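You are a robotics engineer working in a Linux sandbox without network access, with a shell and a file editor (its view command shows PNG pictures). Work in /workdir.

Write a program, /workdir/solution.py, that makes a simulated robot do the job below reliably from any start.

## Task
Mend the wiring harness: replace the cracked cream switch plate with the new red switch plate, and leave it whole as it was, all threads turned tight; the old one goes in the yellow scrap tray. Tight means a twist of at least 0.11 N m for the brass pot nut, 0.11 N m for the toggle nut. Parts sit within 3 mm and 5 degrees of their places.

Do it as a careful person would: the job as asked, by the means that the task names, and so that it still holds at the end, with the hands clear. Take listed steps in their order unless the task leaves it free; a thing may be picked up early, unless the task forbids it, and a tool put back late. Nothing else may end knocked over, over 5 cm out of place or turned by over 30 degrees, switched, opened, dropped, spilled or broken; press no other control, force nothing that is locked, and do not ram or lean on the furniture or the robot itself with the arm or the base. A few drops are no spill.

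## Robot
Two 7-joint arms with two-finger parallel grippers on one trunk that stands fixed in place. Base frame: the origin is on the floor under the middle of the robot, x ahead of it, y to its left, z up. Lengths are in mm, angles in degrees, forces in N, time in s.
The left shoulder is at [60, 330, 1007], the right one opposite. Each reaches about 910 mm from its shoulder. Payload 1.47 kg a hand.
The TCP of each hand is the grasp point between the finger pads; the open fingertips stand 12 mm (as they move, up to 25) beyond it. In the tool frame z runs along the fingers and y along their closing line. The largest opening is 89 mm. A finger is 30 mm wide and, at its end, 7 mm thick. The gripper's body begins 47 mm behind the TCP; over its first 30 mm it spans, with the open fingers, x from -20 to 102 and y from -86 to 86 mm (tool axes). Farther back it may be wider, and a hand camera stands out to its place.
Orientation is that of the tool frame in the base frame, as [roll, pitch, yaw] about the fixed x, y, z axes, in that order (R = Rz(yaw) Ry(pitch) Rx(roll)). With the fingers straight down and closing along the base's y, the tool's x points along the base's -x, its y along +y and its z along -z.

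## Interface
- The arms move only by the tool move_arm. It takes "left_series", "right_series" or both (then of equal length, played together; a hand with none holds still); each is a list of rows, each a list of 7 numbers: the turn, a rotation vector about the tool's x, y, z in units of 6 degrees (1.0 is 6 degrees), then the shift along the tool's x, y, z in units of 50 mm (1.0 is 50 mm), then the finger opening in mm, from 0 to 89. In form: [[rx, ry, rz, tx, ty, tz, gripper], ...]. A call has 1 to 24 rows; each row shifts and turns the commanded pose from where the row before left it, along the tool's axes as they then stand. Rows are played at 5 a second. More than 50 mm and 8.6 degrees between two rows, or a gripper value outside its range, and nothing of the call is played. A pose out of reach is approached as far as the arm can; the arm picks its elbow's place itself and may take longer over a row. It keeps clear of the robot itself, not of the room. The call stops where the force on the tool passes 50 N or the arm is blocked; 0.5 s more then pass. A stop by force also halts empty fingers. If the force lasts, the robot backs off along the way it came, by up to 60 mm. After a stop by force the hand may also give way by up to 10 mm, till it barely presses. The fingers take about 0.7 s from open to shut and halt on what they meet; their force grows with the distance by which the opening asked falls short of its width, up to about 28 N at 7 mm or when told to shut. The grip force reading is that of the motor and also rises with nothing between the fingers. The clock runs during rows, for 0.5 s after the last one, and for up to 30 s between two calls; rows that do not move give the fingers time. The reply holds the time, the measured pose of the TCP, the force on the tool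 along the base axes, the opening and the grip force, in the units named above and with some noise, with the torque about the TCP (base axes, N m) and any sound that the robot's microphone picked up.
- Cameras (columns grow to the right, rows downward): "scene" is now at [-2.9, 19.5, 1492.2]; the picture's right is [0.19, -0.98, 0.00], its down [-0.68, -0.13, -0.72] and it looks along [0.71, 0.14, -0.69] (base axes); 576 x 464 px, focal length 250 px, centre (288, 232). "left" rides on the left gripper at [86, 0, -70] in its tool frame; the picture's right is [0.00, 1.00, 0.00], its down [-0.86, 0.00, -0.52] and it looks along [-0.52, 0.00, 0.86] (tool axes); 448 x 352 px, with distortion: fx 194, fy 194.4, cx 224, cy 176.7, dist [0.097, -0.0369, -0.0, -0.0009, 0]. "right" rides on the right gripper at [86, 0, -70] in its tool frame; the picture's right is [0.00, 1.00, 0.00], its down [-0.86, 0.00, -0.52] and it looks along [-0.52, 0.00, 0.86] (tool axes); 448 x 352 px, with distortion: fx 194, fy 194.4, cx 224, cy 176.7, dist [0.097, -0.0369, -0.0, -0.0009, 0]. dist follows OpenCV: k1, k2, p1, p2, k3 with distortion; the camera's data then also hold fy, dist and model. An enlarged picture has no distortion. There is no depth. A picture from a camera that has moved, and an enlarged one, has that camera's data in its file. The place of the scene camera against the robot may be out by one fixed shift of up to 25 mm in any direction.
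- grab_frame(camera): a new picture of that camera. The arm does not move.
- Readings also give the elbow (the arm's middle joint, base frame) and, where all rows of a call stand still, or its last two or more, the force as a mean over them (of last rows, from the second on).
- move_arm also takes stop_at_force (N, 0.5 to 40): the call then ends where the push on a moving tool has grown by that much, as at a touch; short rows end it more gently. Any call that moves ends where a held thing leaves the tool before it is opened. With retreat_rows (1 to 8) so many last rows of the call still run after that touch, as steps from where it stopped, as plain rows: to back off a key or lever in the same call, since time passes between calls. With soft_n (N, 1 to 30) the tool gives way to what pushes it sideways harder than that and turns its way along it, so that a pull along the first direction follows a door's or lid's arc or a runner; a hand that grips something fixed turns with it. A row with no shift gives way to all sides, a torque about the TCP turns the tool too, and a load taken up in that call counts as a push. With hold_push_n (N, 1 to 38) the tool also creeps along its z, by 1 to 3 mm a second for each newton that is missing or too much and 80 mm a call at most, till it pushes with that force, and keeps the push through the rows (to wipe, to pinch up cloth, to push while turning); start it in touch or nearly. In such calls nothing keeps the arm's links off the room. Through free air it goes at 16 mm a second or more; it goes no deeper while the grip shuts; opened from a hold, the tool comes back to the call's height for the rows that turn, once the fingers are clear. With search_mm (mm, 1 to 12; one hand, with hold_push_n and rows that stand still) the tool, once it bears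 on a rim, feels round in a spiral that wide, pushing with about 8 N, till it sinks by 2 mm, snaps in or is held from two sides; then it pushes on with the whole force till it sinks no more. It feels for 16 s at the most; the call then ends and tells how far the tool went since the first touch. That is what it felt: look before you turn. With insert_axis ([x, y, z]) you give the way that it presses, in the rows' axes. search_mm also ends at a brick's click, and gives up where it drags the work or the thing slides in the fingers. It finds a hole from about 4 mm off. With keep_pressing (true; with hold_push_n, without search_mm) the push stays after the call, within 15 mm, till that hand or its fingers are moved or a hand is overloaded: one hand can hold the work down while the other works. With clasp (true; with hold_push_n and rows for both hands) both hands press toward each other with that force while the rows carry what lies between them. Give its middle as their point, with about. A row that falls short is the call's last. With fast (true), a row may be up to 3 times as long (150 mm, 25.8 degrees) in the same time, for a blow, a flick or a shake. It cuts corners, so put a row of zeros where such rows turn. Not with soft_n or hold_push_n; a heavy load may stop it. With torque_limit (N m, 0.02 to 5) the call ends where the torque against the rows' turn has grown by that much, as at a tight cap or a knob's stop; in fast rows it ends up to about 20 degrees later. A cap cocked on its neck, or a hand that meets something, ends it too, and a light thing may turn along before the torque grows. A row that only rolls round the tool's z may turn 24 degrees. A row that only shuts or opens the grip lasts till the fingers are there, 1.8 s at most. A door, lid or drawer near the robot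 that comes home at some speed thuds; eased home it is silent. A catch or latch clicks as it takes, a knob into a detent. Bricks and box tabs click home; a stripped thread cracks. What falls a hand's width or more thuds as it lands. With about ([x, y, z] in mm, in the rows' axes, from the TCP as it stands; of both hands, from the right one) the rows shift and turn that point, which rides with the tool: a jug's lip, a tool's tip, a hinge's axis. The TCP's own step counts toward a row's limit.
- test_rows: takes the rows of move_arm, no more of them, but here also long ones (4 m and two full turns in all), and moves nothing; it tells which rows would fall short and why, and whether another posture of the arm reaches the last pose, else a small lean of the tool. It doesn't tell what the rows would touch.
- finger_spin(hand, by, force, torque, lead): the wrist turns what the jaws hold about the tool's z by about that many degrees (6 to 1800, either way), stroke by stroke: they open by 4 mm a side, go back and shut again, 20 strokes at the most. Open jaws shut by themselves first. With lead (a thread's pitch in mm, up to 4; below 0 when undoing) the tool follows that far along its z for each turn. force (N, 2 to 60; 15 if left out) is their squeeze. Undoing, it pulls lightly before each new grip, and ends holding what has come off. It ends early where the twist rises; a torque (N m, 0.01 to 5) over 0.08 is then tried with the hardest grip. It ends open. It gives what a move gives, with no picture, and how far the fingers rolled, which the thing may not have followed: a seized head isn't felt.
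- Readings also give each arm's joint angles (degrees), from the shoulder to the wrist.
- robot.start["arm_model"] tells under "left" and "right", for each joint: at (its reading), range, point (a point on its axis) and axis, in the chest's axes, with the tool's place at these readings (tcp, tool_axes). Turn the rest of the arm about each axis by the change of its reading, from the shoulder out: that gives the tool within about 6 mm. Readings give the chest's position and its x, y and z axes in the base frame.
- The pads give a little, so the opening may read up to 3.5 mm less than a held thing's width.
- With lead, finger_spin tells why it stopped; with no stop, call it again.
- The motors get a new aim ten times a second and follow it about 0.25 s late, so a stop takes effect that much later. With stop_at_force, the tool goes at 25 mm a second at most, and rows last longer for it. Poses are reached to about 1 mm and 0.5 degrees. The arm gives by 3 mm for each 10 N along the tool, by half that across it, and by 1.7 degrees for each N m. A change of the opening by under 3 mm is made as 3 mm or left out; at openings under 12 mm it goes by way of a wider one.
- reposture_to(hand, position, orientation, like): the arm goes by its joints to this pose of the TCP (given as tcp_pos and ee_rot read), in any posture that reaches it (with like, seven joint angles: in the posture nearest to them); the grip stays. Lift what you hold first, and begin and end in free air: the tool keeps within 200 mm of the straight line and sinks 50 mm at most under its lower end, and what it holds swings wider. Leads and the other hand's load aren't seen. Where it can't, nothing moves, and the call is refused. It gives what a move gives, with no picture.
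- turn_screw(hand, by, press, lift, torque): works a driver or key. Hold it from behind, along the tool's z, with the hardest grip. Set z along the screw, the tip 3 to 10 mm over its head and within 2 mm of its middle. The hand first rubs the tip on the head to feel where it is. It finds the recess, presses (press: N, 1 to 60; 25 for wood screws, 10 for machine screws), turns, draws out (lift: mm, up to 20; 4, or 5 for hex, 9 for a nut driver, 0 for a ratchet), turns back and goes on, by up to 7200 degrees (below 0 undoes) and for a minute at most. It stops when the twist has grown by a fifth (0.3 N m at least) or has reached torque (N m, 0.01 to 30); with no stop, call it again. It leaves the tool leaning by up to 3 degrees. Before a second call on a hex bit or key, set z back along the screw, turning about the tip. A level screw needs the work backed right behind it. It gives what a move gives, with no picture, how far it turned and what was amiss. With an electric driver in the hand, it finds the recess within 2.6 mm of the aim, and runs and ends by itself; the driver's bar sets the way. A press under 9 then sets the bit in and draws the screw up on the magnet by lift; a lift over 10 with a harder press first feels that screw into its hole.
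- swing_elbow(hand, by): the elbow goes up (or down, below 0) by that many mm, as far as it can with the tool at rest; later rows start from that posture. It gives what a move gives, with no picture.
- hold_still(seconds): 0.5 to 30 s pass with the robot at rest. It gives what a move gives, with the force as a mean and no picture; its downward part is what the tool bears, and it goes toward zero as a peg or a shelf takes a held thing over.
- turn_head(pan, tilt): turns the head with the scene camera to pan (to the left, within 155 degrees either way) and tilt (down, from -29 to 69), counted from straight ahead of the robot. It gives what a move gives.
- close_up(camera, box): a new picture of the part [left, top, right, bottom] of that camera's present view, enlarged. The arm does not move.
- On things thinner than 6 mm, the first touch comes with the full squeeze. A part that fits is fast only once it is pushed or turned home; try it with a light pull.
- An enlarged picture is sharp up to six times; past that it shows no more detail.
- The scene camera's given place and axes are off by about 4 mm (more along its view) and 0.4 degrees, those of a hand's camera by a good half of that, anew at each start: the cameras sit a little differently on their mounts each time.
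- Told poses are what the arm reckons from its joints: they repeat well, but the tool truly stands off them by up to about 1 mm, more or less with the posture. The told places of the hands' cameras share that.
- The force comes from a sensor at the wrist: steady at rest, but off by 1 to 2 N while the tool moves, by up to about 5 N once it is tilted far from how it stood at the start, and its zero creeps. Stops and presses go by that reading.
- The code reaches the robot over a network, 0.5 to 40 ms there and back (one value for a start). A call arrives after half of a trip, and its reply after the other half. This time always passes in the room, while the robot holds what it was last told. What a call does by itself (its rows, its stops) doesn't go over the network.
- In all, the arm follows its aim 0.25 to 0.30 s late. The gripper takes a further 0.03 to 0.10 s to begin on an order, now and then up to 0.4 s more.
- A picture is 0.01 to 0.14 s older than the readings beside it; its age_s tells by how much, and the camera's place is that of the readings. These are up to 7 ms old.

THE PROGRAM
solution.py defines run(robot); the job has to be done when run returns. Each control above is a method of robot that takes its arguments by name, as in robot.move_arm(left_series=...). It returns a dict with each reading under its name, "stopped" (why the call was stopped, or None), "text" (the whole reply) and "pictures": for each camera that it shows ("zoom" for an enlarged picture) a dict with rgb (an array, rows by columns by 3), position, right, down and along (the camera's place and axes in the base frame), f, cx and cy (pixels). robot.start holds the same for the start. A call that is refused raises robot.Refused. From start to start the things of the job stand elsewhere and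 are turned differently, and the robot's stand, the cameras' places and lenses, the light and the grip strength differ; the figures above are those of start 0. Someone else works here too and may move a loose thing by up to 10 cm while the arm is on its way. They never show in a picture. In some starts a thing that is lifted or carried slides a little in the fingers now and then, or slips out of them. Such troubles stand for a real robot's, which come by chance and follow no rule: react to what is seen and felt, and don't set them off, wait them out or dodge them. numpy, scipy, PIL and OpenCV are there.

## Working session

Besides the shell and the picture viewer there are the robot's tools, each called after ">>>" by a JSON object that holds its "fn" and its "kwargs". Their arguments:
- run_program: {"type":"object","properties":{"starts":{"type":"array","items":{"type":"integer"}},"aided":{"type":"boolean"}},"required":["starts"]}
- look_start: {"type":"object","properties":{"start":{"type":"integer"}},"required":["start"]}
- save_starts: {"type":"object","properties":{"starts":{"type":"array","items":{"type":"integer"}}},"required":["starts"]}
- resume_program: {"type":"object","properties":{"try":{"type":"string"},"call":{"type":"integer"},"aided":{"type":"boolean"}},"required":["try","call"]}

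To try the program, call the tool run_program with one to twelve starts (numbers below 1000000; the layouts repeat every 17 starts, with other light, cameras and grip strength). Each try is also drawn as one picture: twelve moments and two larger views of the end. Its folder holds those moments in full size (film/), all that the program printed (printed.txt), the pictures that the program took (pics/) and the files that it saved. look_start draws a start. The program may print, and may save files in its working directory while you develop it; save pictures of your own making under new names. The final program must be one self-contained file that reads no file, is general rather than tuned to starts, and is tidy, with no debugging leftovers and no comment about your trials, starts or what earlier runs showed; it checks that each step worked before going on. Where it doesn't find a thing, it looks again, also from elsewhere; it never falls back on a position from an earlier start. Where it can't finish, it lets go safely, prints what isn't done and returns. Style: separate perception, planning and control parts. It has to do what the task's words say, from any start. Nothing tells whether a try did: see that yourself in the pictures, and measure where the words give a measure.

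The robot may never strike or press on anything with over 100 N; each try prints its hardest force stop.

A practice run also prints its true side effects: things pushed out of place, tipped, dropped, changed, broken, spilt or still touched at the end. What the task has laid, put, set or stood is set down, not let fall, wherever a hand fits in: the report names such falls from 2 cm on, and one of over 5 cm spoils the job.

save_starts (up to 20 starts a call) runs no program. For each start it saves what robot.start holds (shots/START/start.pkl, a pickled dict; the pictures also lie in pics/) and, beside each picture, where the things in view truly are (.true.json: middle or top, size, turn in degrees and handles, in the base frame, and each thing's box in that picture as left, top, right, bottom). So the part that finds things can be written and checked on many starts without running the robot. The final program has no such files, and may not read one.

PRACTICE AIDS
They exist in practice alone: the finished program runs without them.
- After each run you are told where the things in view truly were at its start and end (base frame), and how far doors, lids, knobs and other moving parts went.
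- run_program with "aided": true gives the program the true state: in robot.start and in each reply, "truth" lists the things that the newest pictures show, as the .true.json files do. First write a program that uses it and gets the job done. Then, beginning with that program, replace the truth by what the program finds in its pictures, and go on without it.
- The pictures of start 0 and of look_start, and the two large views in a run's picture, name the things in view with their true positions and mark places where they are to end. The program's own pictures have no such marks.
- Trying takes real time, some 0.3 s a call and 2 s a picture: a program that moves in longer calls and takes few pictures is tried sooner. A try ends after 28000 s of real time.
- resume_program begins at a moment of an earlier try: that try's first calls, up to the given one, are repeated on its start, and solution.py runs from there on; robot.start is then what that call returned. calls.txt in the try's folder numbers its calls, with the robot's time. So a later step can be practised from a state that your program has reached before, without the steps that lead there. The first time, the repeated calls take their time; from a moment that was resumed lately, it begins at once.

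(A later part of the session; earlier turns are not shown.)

```bash
cd /workdir && cat dev/build.sh dev/hook.py dev/lib.py dev/t1.py dev/mock.py dev/pm.py; cat dev/e15.py
```

```text
#!/bin/bash
# usage: dev/build.sh extra...   (dev build of solution.py)
cd /workdir && cat src/00_head.py src/10_geom.py src/30_ctrl.py dev/hook.py "$@" > solution.py

import builtins,time,pickle,os
np.set_printoptions(precision=2,suppress=True,linewidth=200)
_log=open('log.txt','w')
def log(*a): builtins.print(*a,file=_log,flush=True)
def short(r,names=('knob','nut','washer','switch plate','holder','tray','rest','peg')):
    return ' '.join('%s%s/%d/%d'%(t['name'].split()[-2][:3]+t['name'].split()[-1][:3],[int(v) for v in t['centre']],t['yaw'],t['tilt']) for t in r.get('truth',[]) if any(n in t['name'] for n in names) and 'centre' in t).replace(', ',',')
class Spy:
    def __init__(s,robot):
        s._r=robot;s.start=robot.start;s.Refused=robot.Refused;s.n=0;s.seen=set();s.last=robot.start;s.truth=robot.start.get('truth');s.side='right';s.k=0
    def __getattr__(s,name):
        f=getattr(s._r,name)
        def call(**kw):
            r=f(**kw);s.n+=1
            if 'truth' in r:s.truth=r['truth']
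            if 'clock' in r:
                s.last=r
                h=kw.get('hand') or ('left' if 'left_series' in kw else 'right')
                o={k:v for k,v in kw.items() if 'series' not in k and k not in('hand','position','orientation','like','insert_axis')}
                n=len(kw.get(h+'_series',[]))
                log('%d %s%s %s t%.0f'%(s.n,h[0],n or ' '+name,o or '',r['clock']),r[h+'_tcp_pos'],r[h+'_ee_rot'],'j7',r[h+'_joint angles'][6],'F',r[h+'_force'],'Tz',r[h+'_wrist_torque'][2],'op',r[h+'_opening'],r[h+'_finger_force'])
                for ln in r['text'].split('\n'):
                    if not ln.startswith(('clock','left_','right_','chest','head pan','left joints','right joints')): log('     >>',ln[:150].replace('the force on the tool changed by as much as was asked','touch').split('; the commanded')[0])
            for c,p in r.get('pictures',{}).items():
                s.k+=1
                h=kw.get('camera','scene')
                L=s.last
                pickle.dump(dict(p,camera=h,truth=r.get('truth'),call=s.n,**({'tcp':L[h+'_tcp_pos'],'rpy':L[h+'_ee_rot'],'op':L[h+'_opening']} if h!='scene' else {})),open('p%04d.pkl'%s.n,'wb'))
                log('%d pic %s'%(s.n,h))
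            now=set(short(r).split())
            if now-s.seen: log('     TRUTH',' '.join(sorted(now-s.seen)))
            s.seen=now|{x for x in s.seen if x[:6] not in {y[:6] for y in now}} if now else s.seen
            return r
        return call
def thing(robot,name): return [t for t in robot.truth if t['name']==name]
def snap(a,P,width):
    d=a.axes.T@(np.array(P)-a.pos)-[86,0,-70];z=d@[-.515,0,.857]
    u,v=224+194*d[1]/z,176.7+194*(d@[-.857,0,-.515])/z
    w=min(448,max(75,width*194/z));h=w*352/448
    u=min(max(u,w/2),448-w/2);v=min(max(v,h/2),352-h/2)
    return a.robot.close_up(camera=a.side,box=[u-w/2,v-h/2,u+w/2,v+h/2])
def guarded(f):
    def run(robot):
        import traceback
        try: return f(Spy(robot))
        except Exception as e:
            log(traceback.format_exc()); builtins.print('EXC',repr(e)[:200],traceback.extract_tb(e.__traceback__)[1].lineno)
    return run
import pickle,glob,sys,json
for _f in ('00_head','10_geom','20_perc'): exec(open(f'/workdir/src/{_f}.py').read())
np.set_printoptions(precision=2,suppress=True,linewidth=200)
def load(f):
    p=pickle.load(open(f,'rb'));v=View(p);v.p=p
    if 'tcp' in p: v.tool=Pose(np.array(p['tcp'],float),Rotation.from_euler('xyz',p['rpy'],degrees=True).as_matrix())
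    return v
def draw(v,items,sc=2):
    im=cv2.resize(v.rgb[...,::-1].astype(np.uint8),None,fx=sc,fy=sc,interpolation=cv2.INTER_CUBIC)
    for shape,pose in items:
        _,px,_=v.edge_lines(shape,pose,4)
        for p in px: cv2.circle(im,tuple(int(x) for x in np.clip(((p+.5)*sc-.5)*16,-1e5,1e5)),12,(0,255,0),-1,cv2.LINE_AA,4)
    return im
def sheet(ims,cols,out='/tmp/m.png'):
    h=max(i.shape[0] for i in ims);w=max(i.shape[1] for i in ims);M=np.zeros(((len(ims)+cols-1)//cols*h,cols*w,3),np.uint8)
    for k,i in enumerate(ims): M[k//cols*h:k//cols*h+i.shape[0],k%cols*w:k%cols*w+i.shape[1]]=i
    cv2.imwrite(out,M)
HS={0:(590,-10),3:(590,-10),1:(440,-10),2:(540,-110),5:(540,-110),8:(540,-110),4:(490,-60),6:(640,-60),7:(490,-110),16:(490,-110),9:(640,-10),10:(540,-60),11:(590,-60),12:(540,-10),13:(440,-110),14:(590,-160),15:(490,40)}
exec(open('/workdir/dev/lib.py').read())
PL=Shape([slab(170,38,19,-2,0)]);BA=Shape([slab(200,84,5,-44,-36)])
for run,s in(('022',9),('022',6),('022',13),('022',3),('021',1)):
    fs=sorted(glob.glob(f'runs/{run}_start{s}/p*.pkl'));vs=[load(f) for f in fs];vs=[v for v in vs if v.p['camera']!='scene']
    for side,idx in(('r',(0,1,2)),('l',(5,6,7))):
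        H=Pose(at(HS[s],944),yawed(90))
        for nm,sh in(('plate',PL),('base',BA)):
            out=[]
            for i in idx:
                v=vs[i];m=scan(v,PL+BA,H,8,1)[0];m=fit(v,PL+BA,m.pose,[3,3,3,.3,.3,1]);m=fit(v,sh,m.pose,[3,3,3,1,1,1],3)
                out.append(f"{m.pose.pos-H.pos} {turn_vector(m.pose.axes@H.axes.T)} q{m.quality:.2f}")
            print(s,side,nm,' | '.join(out))
p=vs[0].p;print({k:p[k] for k in p if k not in('rgb','truth')})
import sys,pickle,json,runpy,os,numpy as np,math
from scipy.spatial.transform import Rotation as Rot
class Refused(Exception):pass
class Mock:
    Refused=Refused
    def __init__(s,n):
        s.start=pickle.load(open(f'/workdir/shots/{n}/start.pkl','rb'))
        s.start['truth']=json.load(open(f'/workdir/shots/{n}/pics/000_scene.true.json'))['things']
        s.st={k:v for k,v in s.start.items() if k not in('pictures',)};s.st['pictures']={};s.st['text']='';s.t=0
    def move_arm(s,left_series=None,right_series=None,**kw):
        s.st['stopped']=None
        for h,rows in(('left',left_series),('right',right_series)):
            if not rows:continue
            assert 1<=len(rows)<=24
            p=np.array(s.st[h+'_tcp_pos']);R=Rot.from_euler('xyz',s.st[h+'_ee_rot'],degrees=True).as_matrix();j=list(s.st[h+'_joint angles'])
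            sh=np.array([60,330 if h=='left' else -330]);b0=math.degrees(math.atan2(*(p[:2]-sh)[::-1]));sg=1 if h=='right' else -1
            for i,r in enumerate(rows):
                rv=np.array(r[:3])*6;t=np.array(r[3:6])*50
                if np.linalg.norm(t)>50 or np.linalg.norm(rv)>(24 if np.abs(rv[:2]).max()<1e-6 else 8.6) or not 0<=r[6]<=89: raise Refused(str(r))
                p=p+R@t;R=R@Rot.from_rotvec(np.radians(rv)).as_matrix();j[6]+=sg*rv[2]
                s.st[h+'_opening']=r[6] or 17;s.st[h+'_finger_force']=0 if r[6] else 28;s.st['clock']+=.2
                if 'stop_at_force' in kw and i>=len(rows)//2: s.st['stopped']='touch';break
            j[6]+=sg*(math.degrees(math.atan2(*(p[:2]-sh)[::-1]))-b0)
            if abs(j[6])>175: print('J7',h,j[6])
            s.st[h+'_tcp_pos']=[float(x) for x in p.round(2)];s.st[h+'_ee_rot']=[float(x) for x in Rot.from_matrix(R).as_euler('xyz',degrees=True).round(3)];s.st[h+'_joint angles']=[float(x) for x in j];s.st['clock']+=.5
        return dict(s.st)
    def reposture_to(s,hand,position,orientation,like):
        s.st[hand+'_tcp_pos']=position;s.st[hand+'_ee_rot']=orientation;s.st['clock']+=.75;s.st['stopped']=None;return dict(s.st)
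    def close_up(s,**kw): return dict(pictures={'zoom':s.start['pictures'][kw['camera']]},text='',stopped=None)
    def __getattr__(s,n): return lambda **kw: dict(s.st)
os.makedirs('/tmp/mock',exist_ok=True);os.chdir('/tmp/mock')
m=Mock(int(sys.argv[1]));runpy.run_path('/workdir/solution.py')['run'](m);print('mock ok',m.st['clock'])
import sys,cv2,numpy as np,pickle
out=sys.argv[1];cols=int(sys.argv[2]);sc=float(sys.argv[3]);fs=sys.argv[4:]
ims=[]
for f in fs:
    im=pickle.load(open(f,'rb'))['rgb'][...,::-1].copy(); im=cv2.resize(im,None,fx=sc,fy=sc,interpolation=cv2.INTER_CUBIC if sc>1 else cv2.INTER_AREA)
    cv2.putText(im,f.split('/')[-1][:-4],(3,14),0,0.45,(0,255,0),1);ims.append(im)
h=max(i.shape[0] for i in ims);w=max(i.shape[1] for i in ims)
rows=(len(ims)+cols-1)//cols
M=np.zeros((rows*h,cols*w,3),np.uint8)
for k,i in enumerate(ims): M[k//cols*h:k//cols*h+i.shape[0],k%cols*w:k%cols*w+i.shape[1]]=i
cv2.imwrite(out,M)
class HandCamera:
    def __init__(s,*a):pass
def snapbox(a,pts,margin=8):
    d=(np.array(pts)-a.pos)@a.axes-[86,0,-70];z=d@[-.515,0,.857]
    u,v=224+194*d[:,1]/z,176.7+194*(d@[-.857,0,-.515])/z
    w=min(448,max(np.ptp(u)+2*margin,(np.ptp(v)+2*margin)*448/352));h=w*352/448
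    u,v=(u.min()+u.max())/2,(v.min()+v.max())/2
    u=min(max(u,w/2),448-w/2);v=min(max(v,h/2),352-h/2)
    return a.robot.close_up(camera=a.side,box=[float(x) for x in(u-w/2,v-h/2,u+w/2,v+h/2)])
@guarded
def run(robot):
    a=Hand(robot,'right'); l=Hand(robot,'left')
    l.travel([280,340,1200],downward(90));a.travel([280,-340,1200],downward(-90))
    robot.turn_head(pan=0,tilt=45)
    robot.close_up(camera='scene',box=[144,90,504,380])
    H=np.array((thing(robot,'cracked cream switch plate')+thing(robot,'harness holder'))[0]['centre'])[:2]
    R=thing(robot,'new red switch plate')[0];Y={'centre':thing(robot,'scrap')[0]['top']}
    box=[[*(H+[x,y]),z] for x,y,z in((42,100,905),(-42,100,905),(42,-100,905),(-42,-100,905),(0,85,944),(0,-85,944))]
    for h,sg in((a,-1),(l,1)):
        p=within_reach(h.side,at(H,1030),downward(0))
        h.travel(within_reach(h.side,at(p,1100),downward(0)),downward(90*sg));h.travel(p);snapbox(h,box)
        for k in range(2):
            h.roll_by(-90*sg);h.travel();snapbox(h,box)
        if h is a:
            try: log('ROLLSHIFT',robot.test_rows(right_series=[[0,0,-3.8,0.1,0.1,0,89]])['text'][:200])
            except robot.Refused as e: log('ROLLSHIFT refused',e)
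            try: h.move(h.aim+[-3,-3,0],h.aim_axes@yawed(-180),roll=-180,roll_step=23);log('ROLLSHIFT ok')
            except Fault as e: log('ROLLSHIFT',e)
            h.travel(within_reach(h.side,at(H+[20,-270],1080),downward(0)),downward(-90));robot.close_up(camera=h.side,box=[0,0,448,352])
            h.travel(within_reach(h.side,at(R['centre'],1010),downward(0)),downward(-90));snap(h,R['centre'],300)
            h.travel(within_reach(h.side,at(h.aim,1100),h.aim_axes))
        else:
            h.travel(within_reach(h.side,at(Y['centre'],1030),downward(0)),downward(180));snap(h,Y['centre'],330)
            h.travel(within_reach(h.side,at(h.aim,1100),h.aim_axes))
        h.travel([280,340*sg,1200],downward(90*sg))
```

```bash
cd /workdir && ls runs runs/022_start9 runs/012_start12 runs/013_start12 runs/014_start12 | head -150 | tr '\n' ' '; python3 dev/pm.py /tmp/m.png 3 1 runs/022_start9/p*.pkl
```

```text
runs: 002_start1 003_start0 004_start0 005_start0 006_start0 007_start0 008_start1 008_start2 008_start3 008_start4 008_start5 008_start7 009_start0 010_start12 011_start10 011_start12 011_start16 011_start4 012_start10 012_start12 012_start16 012_start4 013_start12 014_start12 015_start12 016_start12 017_start12 018_start12 019_start12 020_start12 021_start1 021_start11 021_start13 021_start14 021_start15 021_start3 021_start6 021_start9 022_start13 022_start3 022_start6 022_start9  runs/012_start12: calls.txt film film.png log.txt p0003.pkl p0084.pkl p0087.pkl p0091.pkl p0149.pkl p0152.pkl p0156.pkl p0163.pkl p0165.pkl p0216.pkl p0219.pkl p0223.pkl p0236.pkl p0248.pkl p0255.pkl p0257.pkl p0259.pkl p0261.pkl p0263.pkl p0265.pkl p0267.pkl p0269.pkl p0271.pkl pics printed.txt solution.py  runs/013_start12: calls.txt film film.png log.txt p0005.pkl p0010.pkl p0012.pkl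 p0015.pkl p0019.pkl p0022.pkl p0025.pkl p0027.pkl p0034.pkl p0036.pkl p0038.pkl p0040.pkl p0042.pkl p0043.pkl p0044.pkl p0046.pkl p0047.pkl p0048.pkl p0050.pkl p0051.pkl p0052.pkl pics printed.txt solution.py  runs/014_start12: calls.txt film film.png log.txt p0065.pkl p0069.pkl p0077.pkl p0112.pkl p0120.pkl pics printed.txt solution.py  runs/022_start9: calls.txt film film.png log.txt p0004.pkl p0007.pkl p0010.pkl p0013.pkl p0017.pkl p0019.pkl p0024.pkl p0027.pkl p0030.pkl p0032.pkl pics printed.txt solution.py 
```

View /tmp/m.png

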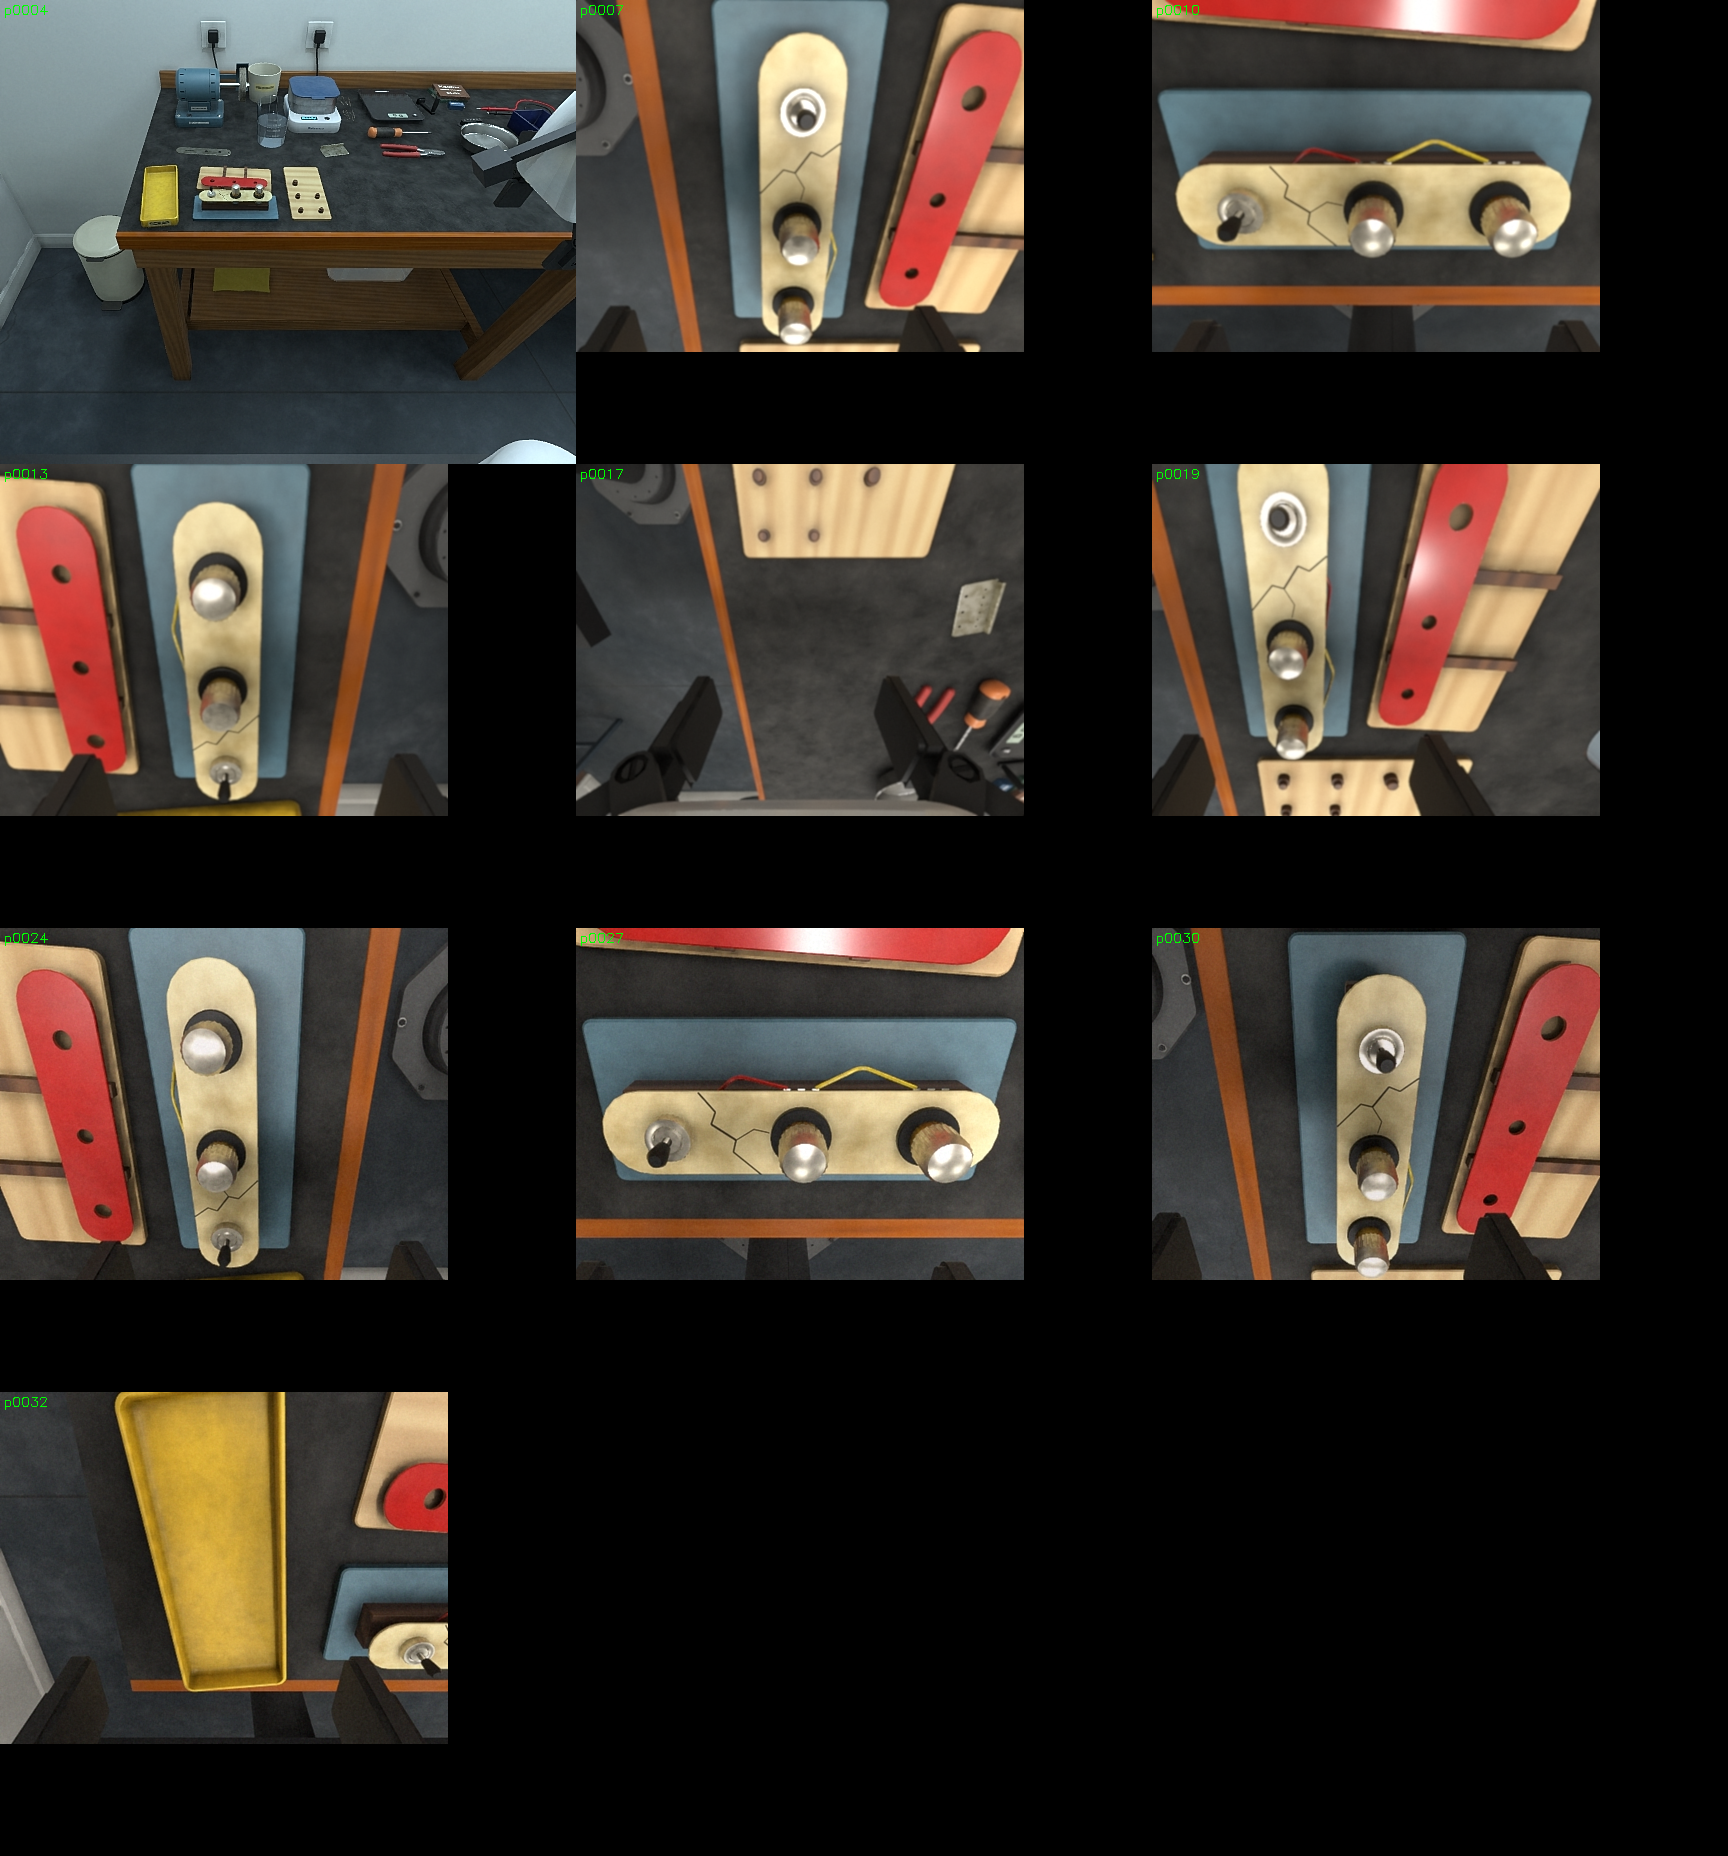

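```bash
cd /workdir && cat dev/e8.py dev/e9.py dev/e10.py dev/e11.py dev/e12.py dev/e13.py dev/e14.py
```

```text
def knob_off(a,K,P):
    a.move(at(K,1005),downward(-90),32);a.settle(at(K,1000));a.rise(982,step=15)
    a.set_fingers(0)
    a.rise(1000,step=5);a.rise(1005)
    a.move(at(P,1005));a.rise(935);a.touch(915)
    a.set_fingers(32);a.rise(1005)
def unscrew(a,K,zt,w,turns):
    h=wrap(bearing(at(K,0)-SHOULDERS[a.side])-180-110)
    a.move(at(K,1005),downward(h),w+8);a.settle(at(K,zt+6))
    z=a.touch(zt-5);a.rise(z+1.0)
    for k in range(turns):
        a.set_fingers(0);a.roll_by(-225,-0.5)
        a.set_fingers(w+8);a.roll_by(225,a.aim[2]-z-1)
    return z
@guarded
def run(robot):
    H=np.array(thing(robot,'cracked cream switch plate')[0]['centre'])[:2]
    a=Hand(robot,'right'); l=Hand(robot,'left')
    l.move([300,330,1200],downward(45))
    K=H+[0,-54];T=H+[0,56];B=H+[62,-178]
    a.move(at(K,1040),downward(-90),32);snap(a,at(H,950),300)
    knob_off(a,K,H+[-20,-260])
    knob_off(a,H,H+[40,-260])
    spots=iter([H+[137,-200],H+[137,-156],H+[92,-200],H+[90,-260],H+[90,-305]])
    for P,zt,w,n in ((K,973,17,11),(H,973,17,11),(T,969,20,11)):
        if P is T:
            a.move(at(P,1010),downward(-90),50,rest=2);snap(a,[*P,955],50)
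            a.move(at(P,1010),downward(-180),50,rest=2);snap(a,[*P,955],50)
        z=unscrew(a,P,zt,w,n)
        a.roll_by(-135)
        snap(a,[*P,955],40)
        a.rise(z+4.5);a.set_fingers(0);snap(a,[*P,955],40)
        a.rise(z+12,step=1,stop_at_force=4)
        a.rise(1005,step=5);a.move(axes=downward(-90))
        snap(a,[*P,975],50)
        S=next(spots);a.move(at(S,1000));a.rise(945);a.touch(920);a.set_fingers(w+10);a.rise(1000)
    for P in (K,H):
        a.move(at(P,1003),opening=34);a.settle(at(P,975));z=a.touch(960);a.rise(z+0.9);a.set_fingers(0)
        a.rise(1003,step=5);snap(a,[*P,975],50)
        S=next(spots);a.move(at(S,1000));a.rise(935);a.touch(915);a.set_fingers(36);a.rise(1003)
    for yaw in (-90,-180,90):
        a.move(at(H,1030),downward(yaw),89,rest=2);snap(a,[*H,945],200)
        a.move(at(H,1005),rest=2);snap(a,[*H,955],40)
        a.move(at(T,1005),rest=2);snap(a,[*T,955],40)
    a.move(at(H,1005),downward(-90),48,rest=2)
def plate_pose(centre,heading,lean,depth,opening=38):
    ax=downward(heading,lean)
    corner=np.array(centre,float)-depth*UP
    s=math.sin(math.radians(lean))
    if lean>0:
        ahead=min(depth/math.tan(math.radians(lean)),30*math.cos(math.radians(lean)))-depth*math.tan(math.radians(lean))
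        corner=corner+yawed(heading)[:,0]*ahead/2
        tip=corner+15*ax[:,0]
    else: tip=corner
    return tip-tip_length(opening)*ax[:,2],ax
@guarded
def run(robot):
    H=np.array([540.,-10]);R=np.array([652.,-17,916]);ry=-77;Y=np.array([624.,157])
    a=Hand(robot,'right'); l=Hand(robot,'left')
    a.rise(1060);a.move([450,-300,1080])
    l.move(at(H,1060),downward(90),50);l.move(at(H,1003),rest=2);snap(l,[*H,944],120)
    p,ax=plate_pose(at(H,943),90,0,5)
    l.settle(p+12*UP);l.move(p,step=4,stop_at_force=4);snap(l,[*H,944],120)
    l.set_fingers(0);snap(l,[*H,944],120)
    l.rise(p[2]+14,step=1.5,stop_at_force=6);l.rise(p[2]+40,step=4,stop_at_force=6);snap(l,[*H,984],200)
    l.move(at(Y,p[2]+40),downward(179));l.rise(945);l.touch(915,step=1.5);snap(l,[*Y,910],200);l.set_fingers(46);l.rise(1000,step=15);snap(l,[*Y,905],250)
    l.move([400,330,1100],downward(90))
    p,ax=plate_pose(R,ry,30,6.5)
    a.move(p+90*UP,ax,50,rest=2);snap(a,R,250)
    a.move(p+20*UP,rest=2);snap(a,R,200)
    a.settle(p+8*UP);z=a.touch(p[2]-8);log('touch',z,p[2]);a.rise(z+1.2);snap(a,R,200)
    a.set_fingers(0);snap(a,R,200)
    z0=a.aim[2]
    a.rise(z0+70,step=6);snap(a,R+70*UP,200)
    p,ax=plate_pose(at(H,943),-90,30,6.5);p[2]=z0+27
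    a.move(p+43*UP,ax,rest=2);snap(a,[*H,975],200)
    a.settle(p+32*UP);snap(a,[*H,975],200);snap(a,[*H,975],40);snap(a,[*(H+[0,56]),975],40)
    a.touch(p[2]+14,step=1.5,force=3);snap(a,[*H,957],200);snap(a,[*H,957],40);snap(a,[*(H+[0,56]),957],40)
    a.touch(p[2]-3,force=3);snap(a,[*H,950],200);snap(a,[*H,950],40);snap(a,[*(H+[0,56]),950],40)
    log('goal z',p[2])
def plate_pose(centre,heading,lean,depth,opening=38):
    ax=downward(heading,lean)
    corner=np.array(centre,float)-depth*UP
    if lean>0:
        ahead=min(depth/math.tan(math.radians(lean)),30*math.cos(math.radians(lean)))-depth*math.tan(math.radians(lean))
        corner=corner+yawed(heading)[:,0]*ahead/2
        tip=corner+15*ax[:,0]
    else: tip=corner
    return tip-tip_length(opening)*ax[:,2],ax
def probe(a,p,top,offs,name):
    res=[]
    for o in offs:
        a.rise(p[2]+top+3,step=3)
        a.move(p+[*o,top],rest=1);b=a.pos-p
        z=a.touch(p[2]-3,force=3);d=a.pos-p
        log('PROBE',name,o,'above',b,'end',d,'F',a.force);res.append(d[2])
    return res
@guarded
def run(robot):
    H=np.array([540.,-10]);R=np.array([652.,-17,916]);ry=-77;Y=np.array([624.,157]);K=H+[0,-54];T=H+[0,56]
    a=Hand(robot,'right'); l=Hand(robot,'left')
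    a.rise(1060);a.move([450,-300,1080])
    l.move(at(H,1060),downward(90),50);l.move(at(H,1003))
    p,ax=plate_pose(at(H,943),90,0,5)
    l.move(p+12*UP,opening=46,rest=1);l.move(p,step=4,stop_at_force=4)
    l.set_fingers(0)
    l.rise(p[2]+14,step=1.5,stop_at_force=6);l.rise(p[2]+40,step=4,stop_at_force=6)
    l.move(at(Y,p[2]+40),downward(179));l.rise(935);l.touch(915,step=1.5);l.set_fingers(46);l.rise(1000,step=15)
    l.move([400,330,1100],downward(90))
    p,ax=plate_pose(R,ry,30,6.5)
    a.move(p+90*UP,ax,50)
    a.move(p+8*UP,rest=2);z=a.touch(p[2]-8);a.rise(z+1.2)
    a.set_fingers(0)
    z0=a.aim[2]
    a.rise(z0+70,step=6)
    p,ax=plate_pose(at(H,943),-90,30,6.5);p[2]=z0+27;p[1]+=1
    a.move(p+43*UP,ax,rest=2)
    a.settle(p+32*UP);a.touch(p[2]+14,step=1.5,force=3)
    probe(a,p,13,[(0,0),(0,1),(0,-1),(1,0),(-1,0),(0,1.7),(0,-1.7),(1.7,0),(-1.7,0),(.5,.5),(-.5,.5)],'plate')
    a.rise(p[2]+16,step=3);a.move(p+[1.2,-1.2,13],rest=1);a.touch(p[2]-3,force=3)
    a.play([[0.]*6+[0.]]*3,hold_push_n=4,search_mm=3,insert_axis=[float(v) for v in a.axes.T@-UP]);a.adopt_pose();log('after search',a.pos-p)
    snap(a,[*H,945],200)
    a.set_fingers(46);a.rise(1010,step=10);a.move(at(H,1010),downward(-90),34,rest=1);snap(a,[*H,945],200)
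    for W,P in (([630,-270],K),([630,-315],H)):
        a.move(at(W,1000),opening=36);a.move(at(W,932),rest=1);z=a.touch(915);a.rise(z+0.9);a.set_fingers(0);z0=a.aim[2]
        a.rise(1003,step=10);a.move(at(P,1003),rest=1);snap(a,[*P,975],50)
        p=at(P,z0+44);a.settle(p+26*UP);a.touch(p[2]+13,step=1.5,force=3)
        if P is K: probe(a,p,12,[(0,0),(0,1),(0,-1),(1,0),(-1,0),(0,1.7),(0,-1.7),(1.7,0),(-1.7,0),(0,0)],'washer')
        else:
            a.move(p+[1.3,1.3,12],rest=1);a.touch(p[2]-3,force=3);snap(a,[*P,950],50)
            a.play([[0.]*6+[0.]]*3,hold_push_n=4,search_mm=3);a.adopt_pose();log('after search',a.pos-p)
        a.set_fingers(34);a.rise(1003,step=10);snap(a,[*P,950],50)
def pick(a,W,w,zs):
    a.move(at(W,1000),downward(-90),w+10,rest=1);snap(a,[*W,zs],120);a.move(at(W,zs+32),rest=1);snap(a,[*W,zs],50);z=a.touch(zs+15);a.rise(z+0.9);a.set_fingers(0);z0=a.aim[2]
    a.rise(1003,step=10);return z0-zs
def nutz(robot,P):
    return [(t['centre'],t['yaw'],t['tilt']) for t in robot.truth if 'nut' in t['name'] and np.linalg.norm(np.array(t['centre'][:2])-P)<10]
@guarded
def run(robot):
    H=np.array([540.,-10]);K=H+[0,-54];T=H+[0,56]
    a=Hand(robot,'right')
    a.rise(1003)
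    h=pick(a,[598,-388],26,900)
    a.move(at(H,1003),rest=1);snap(a,[*H,975],50)
    p=at(H,944+h);a.move(p+[1,1,26],rest=1);a.touch(p[2]-3,step=1.5,force=3);snap(a,[*H,950],50)
    a.play([[0.]*6+[0.]]*3,hold_push_n=4,search_mm=3);a.adopt_pose();log('after search',a.pos-p)
    a.set_fingers(34);a.rise(1003,step=10)
    for W,P,w,zb,off in (([677,-167],K,17,948,(0,0)),([677,-210],H,17,948,(1.2,0.3)),([631,-211],T,20,944,(-0.3,1.2))):
        h=pick(a,W,w,908)
        hd=wrap(bearing(at(P,0)-SHOULDERS['right'])-180+110)
        a.move(at(P,1003),rest=1);snap(a,[*P,975],50)
        p=at(P,zb+h);a.move(p+[0,0,28],downward(hd),rest=1);a.touch(p[2]+12,step=1.5,force=3);a.move(p+[*off,12],rest=1);a.touch(p[2]-3,force=2);log('NUT touch',a.pos-p,nutz(robot,P));snap(a,[*P,955],40)
        a.roll_by(225,0.5);log('NUT first',a.pos-p,nutz(robot,P));snap(a,[*P,955],40)
        a.set_fingers(w+8);a.roll_by(-225);a.move(p+[0,0,0.5],step=2,stop_at_force=3)
        for k in range(7 if P is not T else 6):
            a.set_fingers(0);a.roll_by(225,0.5,torque_limit=0.1);log('NUT',k,a.pos-p,nutz(robot,P),a.stopped)
            a.set_fingers(w+8);a.move(p+[0,0,0.5],downward(hd),roll=-225)
        snap(a,[*P,950],40)
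        if P is K:
            r=robot.finger_spin(hand='right',by=900,force=20,torque=0.16);a.read(r);a.adopt_pose();a.aim_opening=a.opening
        elif P is H:
            done=False
            for k in range(4):
                a.set_fingers(0)
                for j in range(15):
                    a.roll_by(15,0,torque_limit=0.1);log('STEP',k,j,a.twist,nutz(robot,P),a.stopped)
                    if a.stopped or abs(a.twist)>0.1: done=True;break
                if done:break
                a.set_fingers(w+8);a.move(p+[0,0,0.5],downward(hd),roll=-225)
            for j in range(12):
                if abs(a.twist)>0.22:break
                a.roll_by(2,0,rest=2);log('FINE',j,a.twist,heading_of(a.axes),nutz(robot,P))
        else:
            for k in range(5):
                a.set_fingers(0);a.roll_by(225,0.5,torque_limit=0.1);log('FAST',k,a.twist,nutz(robot,P),a.stopped)
                if a.stopped:break
                a.set_fingers(w+8);a.move(p+[0,0,0.5],downward(hd),roll=-225)
        snap(a,[*P,950],40)
        a.set_fingers(w+10);a.rise(1003)
    for W,P in (([522,-270],K),([579,-271],H)):
        a.move(at(W,1000),downward(-90),32,rest=1);snap(a,[*W,910],120);a.move(at(W,929),rest=1);snap(a,[*W,910],60);a.set_fingers(0)
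        a.rise(1005,step=15);a.move(at(P,1005),rest=1);snap(a,[*P,975],60)
        a.settle(at(P,1000));a.touch(975,force=3);log('KNOB',a.pos);snap(a,[*P,965],60)
        a.touch(975,force=12);log('KNOB',a.pos)
        a.touch(975,force=24);log('KNOB',a.pos);snap(a,[*P,965],60)
        a.set_fingers(32);a.rise(1010,step=10)
    a.rise(1060);snap(a,[*H,950],250)
def pick(a,W,w,zs):
    a.move(at(W,1000),downward(-90),w+10,rest=1);a.move(at(W,zs+32),rest=1);z=a.touch(zs+15);a.rise(z+0.9);a.set_fingers(0);z0=a.aim[2]
    a.rise(1003,step=10);return z0-zs
def nutz(robot,P):
    return [(t['centre'],t['yaw'],t['tilt']) for t in robot.truth if 'nut' in t['name'] and np.linalg.norm(np.array(t['centre'][:2])-P)<10]
def mean_twist(a,n=5):
    v=[]
    for _ in range(n):
        r=a.read(a.robot.move_arm(right_series=[[0.]*6+[a.aim_opening]]));v.append(a.twist)
    return np.mean(v)
@guarded
def run(robot):
    H=np.array([540.,-10]);K=H+[0,-54];T=H+[0,56]
    a=Hand(robot,'right')
    a.rise(1003)
    h=pick(a,[598,-388],26,900)
    a.move(at(H,1003),rest=1)
    p=at(H,944+h);a.move(p+[0,0,26],rest=1);a.touch(p[2]-3,step=1.5,force=3)
    if a.pos[2]-p[2]>2: a.play([[0.]*6+[0.]]*3,hold_push_n=4,search_mm=3);a.adopt_pose();log('after search',a.pos-p)
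    a.set_fingers(34);a.rise(1003,step=10,slack=6,rest=2);a.adopt_pose()
    for W,P,w,zb,off,dh in (([677,-167],K,17,948,(0,-1),45),([677,-210],H,17,948,(-1.2,0.3),20),([631,-211],T,20,944,(-0.3,1.2),0)):
        h=pick(a,W,w,908)
        hd=wrap(bearing(at(P,0)-SHOULDERS['right'])-180+110-dh)
        a.move(at(P,1003),rest=1)
        p=at(P,zb+h);a.move(p+[0,0,28],downward(hd),rest=1);a.touch(p[2]+12,step=1.5,force=3);a.move(p+[*off,12],rest=1);a.touch(p[2]-3,force=2);log('NUT touch',a.pos-p,nutz(robot,P))
        a.roll_by(180,0.5);log('NUT first',a.pos-p,nutz(robot,P))
        z=a.aim[2];a.rise(z+3,step=.75,stop_at_force=3);log('NUT pull',a.pos-p,a.stopped,a.force,nutz(robot,P));a.rise(z)
        a.set_fingers(w+8);a.move(p+[0,0,0.5],a.aim_axes@yawed(-225),roll=-225)
        for k in range(12):
            a.set_fingers(0);h0=heading_of(a.axes);a.roll_by(225,0.5,torque_limit=0.15);log('NUT',k,a.pos-p,a.opening,nutz(robot,P),a.stopped and 'STOP')
            done=(h0-heading_of(a.axes))%360
            if a.stopped:
                log('NUT mean',mean_twist(a))
                t=0
                for j in range(14):
                    a.roll_by(3);t=mean_twist(a,4);log('FINE',j,round(t,3),heading_of(a.axes),a.opening,nutz(robot,P))
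                    if j==2 and abs(t)<0.05: break
                else: break
                done+=9
            a.set_fingers(w+8);back=-45*round(done/45);a.move(p+[0,0,0.5],a.aim_axes@yawed(back),roll=back)
        snap(a,[*P,950],40)
        a.set_fingers(w+10);a.rise(1003)
    for W,P in (([522,-270],K),([579,-271],H)):
        a.move(at(W,1000),downward(-90),32,rest=1);snap(a,[*W,910],120);a.move(at(W,929),rest=1);snap(a,[*W,910],60);a.set_fingers(0)
        a.rise(1005,step=15);a.move(at(P,1005),rest=1);snap(a,[*P,975],60)
        a.settle(at(P,1000));a.touch(975,force=3);log('KNOB',a.pos);snap(a,[*P,965],60)
        a.touch(975,force=10);log('KNOB',a.pos)
        a.touch(975,force=20);log('KNOB',a.pos);snap(a,[*P,965],60)
        a.set_fingers(32);a.rise(1010,step=10,slack=12,rest=2);a.adopt_pose()
    a.rise(1060);snap(a,[*H,950],250)
def kz(robot,P):
    return [(t['centre'],t['yaw'],t['tilt']) for t in robot.truth if 'knob' in t['name'] and np.linalg.norm(np.array(t['centre'][:2])-P)<10]
def rep(a,pos,axes,like=None):
    kw={'like':like} if like else {}
    r=a.read(a.robot.reposture_to(hand=a.side,position=[float(v) for v in pos],orientation=[float(v) for v in Rotation.from_matrix(axes).as_euler('xyz',degrees=True)],**kw))
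    a.aim,a.aim_axes=np.array(pos,float),axes
    log('REP',a.pos-pos,turn_vector(axes.T@a.axes),r['right_joint angles'],r['clock'])
    return r
@guarded
def run(robot):
    H=np.array([540.,-10]);K=H+[0,-54];T=H+[0,56]
    a=Hand(robot,'right')
    a.rise(1010)
    j=robot.last['right_joint angles'];log(j)
    for d in ((0,0,0),(0.3,0,0),(0.6,0,0),(0.6,0.5,0),(2,2,-3),(-60,100,0)):
        r=rep(a,np.array([630.,-315,1010])+d,downward(-90),j);j=r['right_joint angles']
    a.move(rest=2);log('REP still',a.pos-a.aim)
    a.move(a.aim+[0,0,-10],rest=2);log('REP down',a.pos-a.aim)
    a.move(a.aim+[0,0,10],rest=2);log('REP up',a.pos-a.aim)
    for W,P,off in (([522,-270],K,(0,0)),([579,-271],H,(1.5,0))):
        a.move(at(W,1000),downward(-90),32,rest=1);snap(a,[*W,910],120);a.move(at(W,929),rest=1);snap(a,[*W,910],60);a.set_fingers(0)
        a.rise(1005,step=15);a.move(at(P,1005),rest=1);snap(a,[*P,975],60)
        if P is H:
            for o in ((3,0),(0,2.3),(-2,0),(0,-1.5)):
                a.settle(at(P+o,999));a.touch(987,force=2);log('KNOB probe',o,a.pos-at(P,984),a.force,kz(robot,P));a.rise(999,slack=5)
        a.settle(at(P+off,999));a.touch(975,force=2);log('KNOB',a.pos-at(P,984),a.force,kz(robot,P));snap(a,[*P,965],60)
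        for f in (5,10,20):
            a.touch(972,force=f);log('KNOB',f,a.pos-at(P,984),a.force,kz(robot,P))
        snap(a,[*P,965],60)
        a.set_fingers(32);a.rise(1010,step=10,slack=12,rest=2);log('KNOB end',a.pos-a.aim,kz(robot,P));a.adopt_pose();snap(a,[*P,965],60)
def kz(robot,P):
    return [(t['centre'],t['yaw'],t['tilt']) for t in robot.truth if 'knob' in t['name'] and np.linalg.norm(np.array(t['centre'][:2])-P)<10]
def rep(a,pos,axes):
    r=a.read(a.robot.reposture_to(hand=a.side,position=[float(v) for v in pos],orientation=[float(v) for v in Rotation.from_matrix(axes).as_euler('xyz',degrees=True)],like=a.robot.last['right_joint angles']))
    a.aim,a.aim_axes=np.array(pos,float),axes
@guarded
def run(robot):
    H=np.array([540.,-10]);K=H+[0,-54];T=H+[0,56]
    a=Hand(robot,'right')
    a.rise(1010)
    for W,P,off in (([522,-270],K,(0,0)),([579,-271],H,(1.3,0))):
        a.move(at(W,1000),downward(-90),32,rest=1);rep(a,at(W,1000),downward(-90));a.move(at(W,929),rest=1);a.set_fingers(0)
        a.rise(1005,step=15);a.move(at(P,1005),rest=1)
        if P is H:
            for o in ((3,0),(0,2.3),(-2,0),(0,-1.5)):
                rep(a,at(P+o,1000),downward(-90));a.touch(990,force=2);log('KNOB probe',o,a.pos-at(P,984),a.force,kz(robot,P));a.rise(1000,slack=5)
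        rep(a,at(P+off,1000),downward(-90));a.touch(975,force=2);log('KNOB',a.pos-at(P,984),a.force,kz(robot,P))
        a.set_fingers(32);a.rise(1010,step=10,slack=12,rest=2);log('KNOB let go',kz(robot,P));snap(a,[*P,965],60)
        rep(a,at(P,1008),downward(-90));a.set_fingers(0)
        z=a.touch(990);log('KNOB top',a.pos)
        for f in (6,10,14,18,22,26):
            a.play([[0.]*7]*3,hold_push_n=f);log('KNOB push',f,a.pos,a.force,kz(robot,P))
        a.adopt_pose();a.rise(1020,slack=15,rest=1);log('KNOB off',a.pos-a.aim);rep(a,at(P,1008),downward(-90))
        z=a.touch(990);log('KNOB top',a.pos)
        a.rise(1010);a.set_fingers(32);snap(a,[*P,965],60)
        a.rise(984);a.set_fingers(0);a.move(a.aim+3*UP,step=.5,stop_at_force=2.5);log('KNOB pull',a.pos,a.stopped,kz(robot,P));a.set_fingers(32);a.rise(1010)
```

```bash
cd /workdir && python3 dev/pm.py /tmp/m.png 5 0.8 runs/012_start12/p0{084,087,091,149,152,156,163,165,216,219,223,236,248,255,257,261,265,269}.pkl runs/014_start12/p*.pkl
```

```text
(no output)
```

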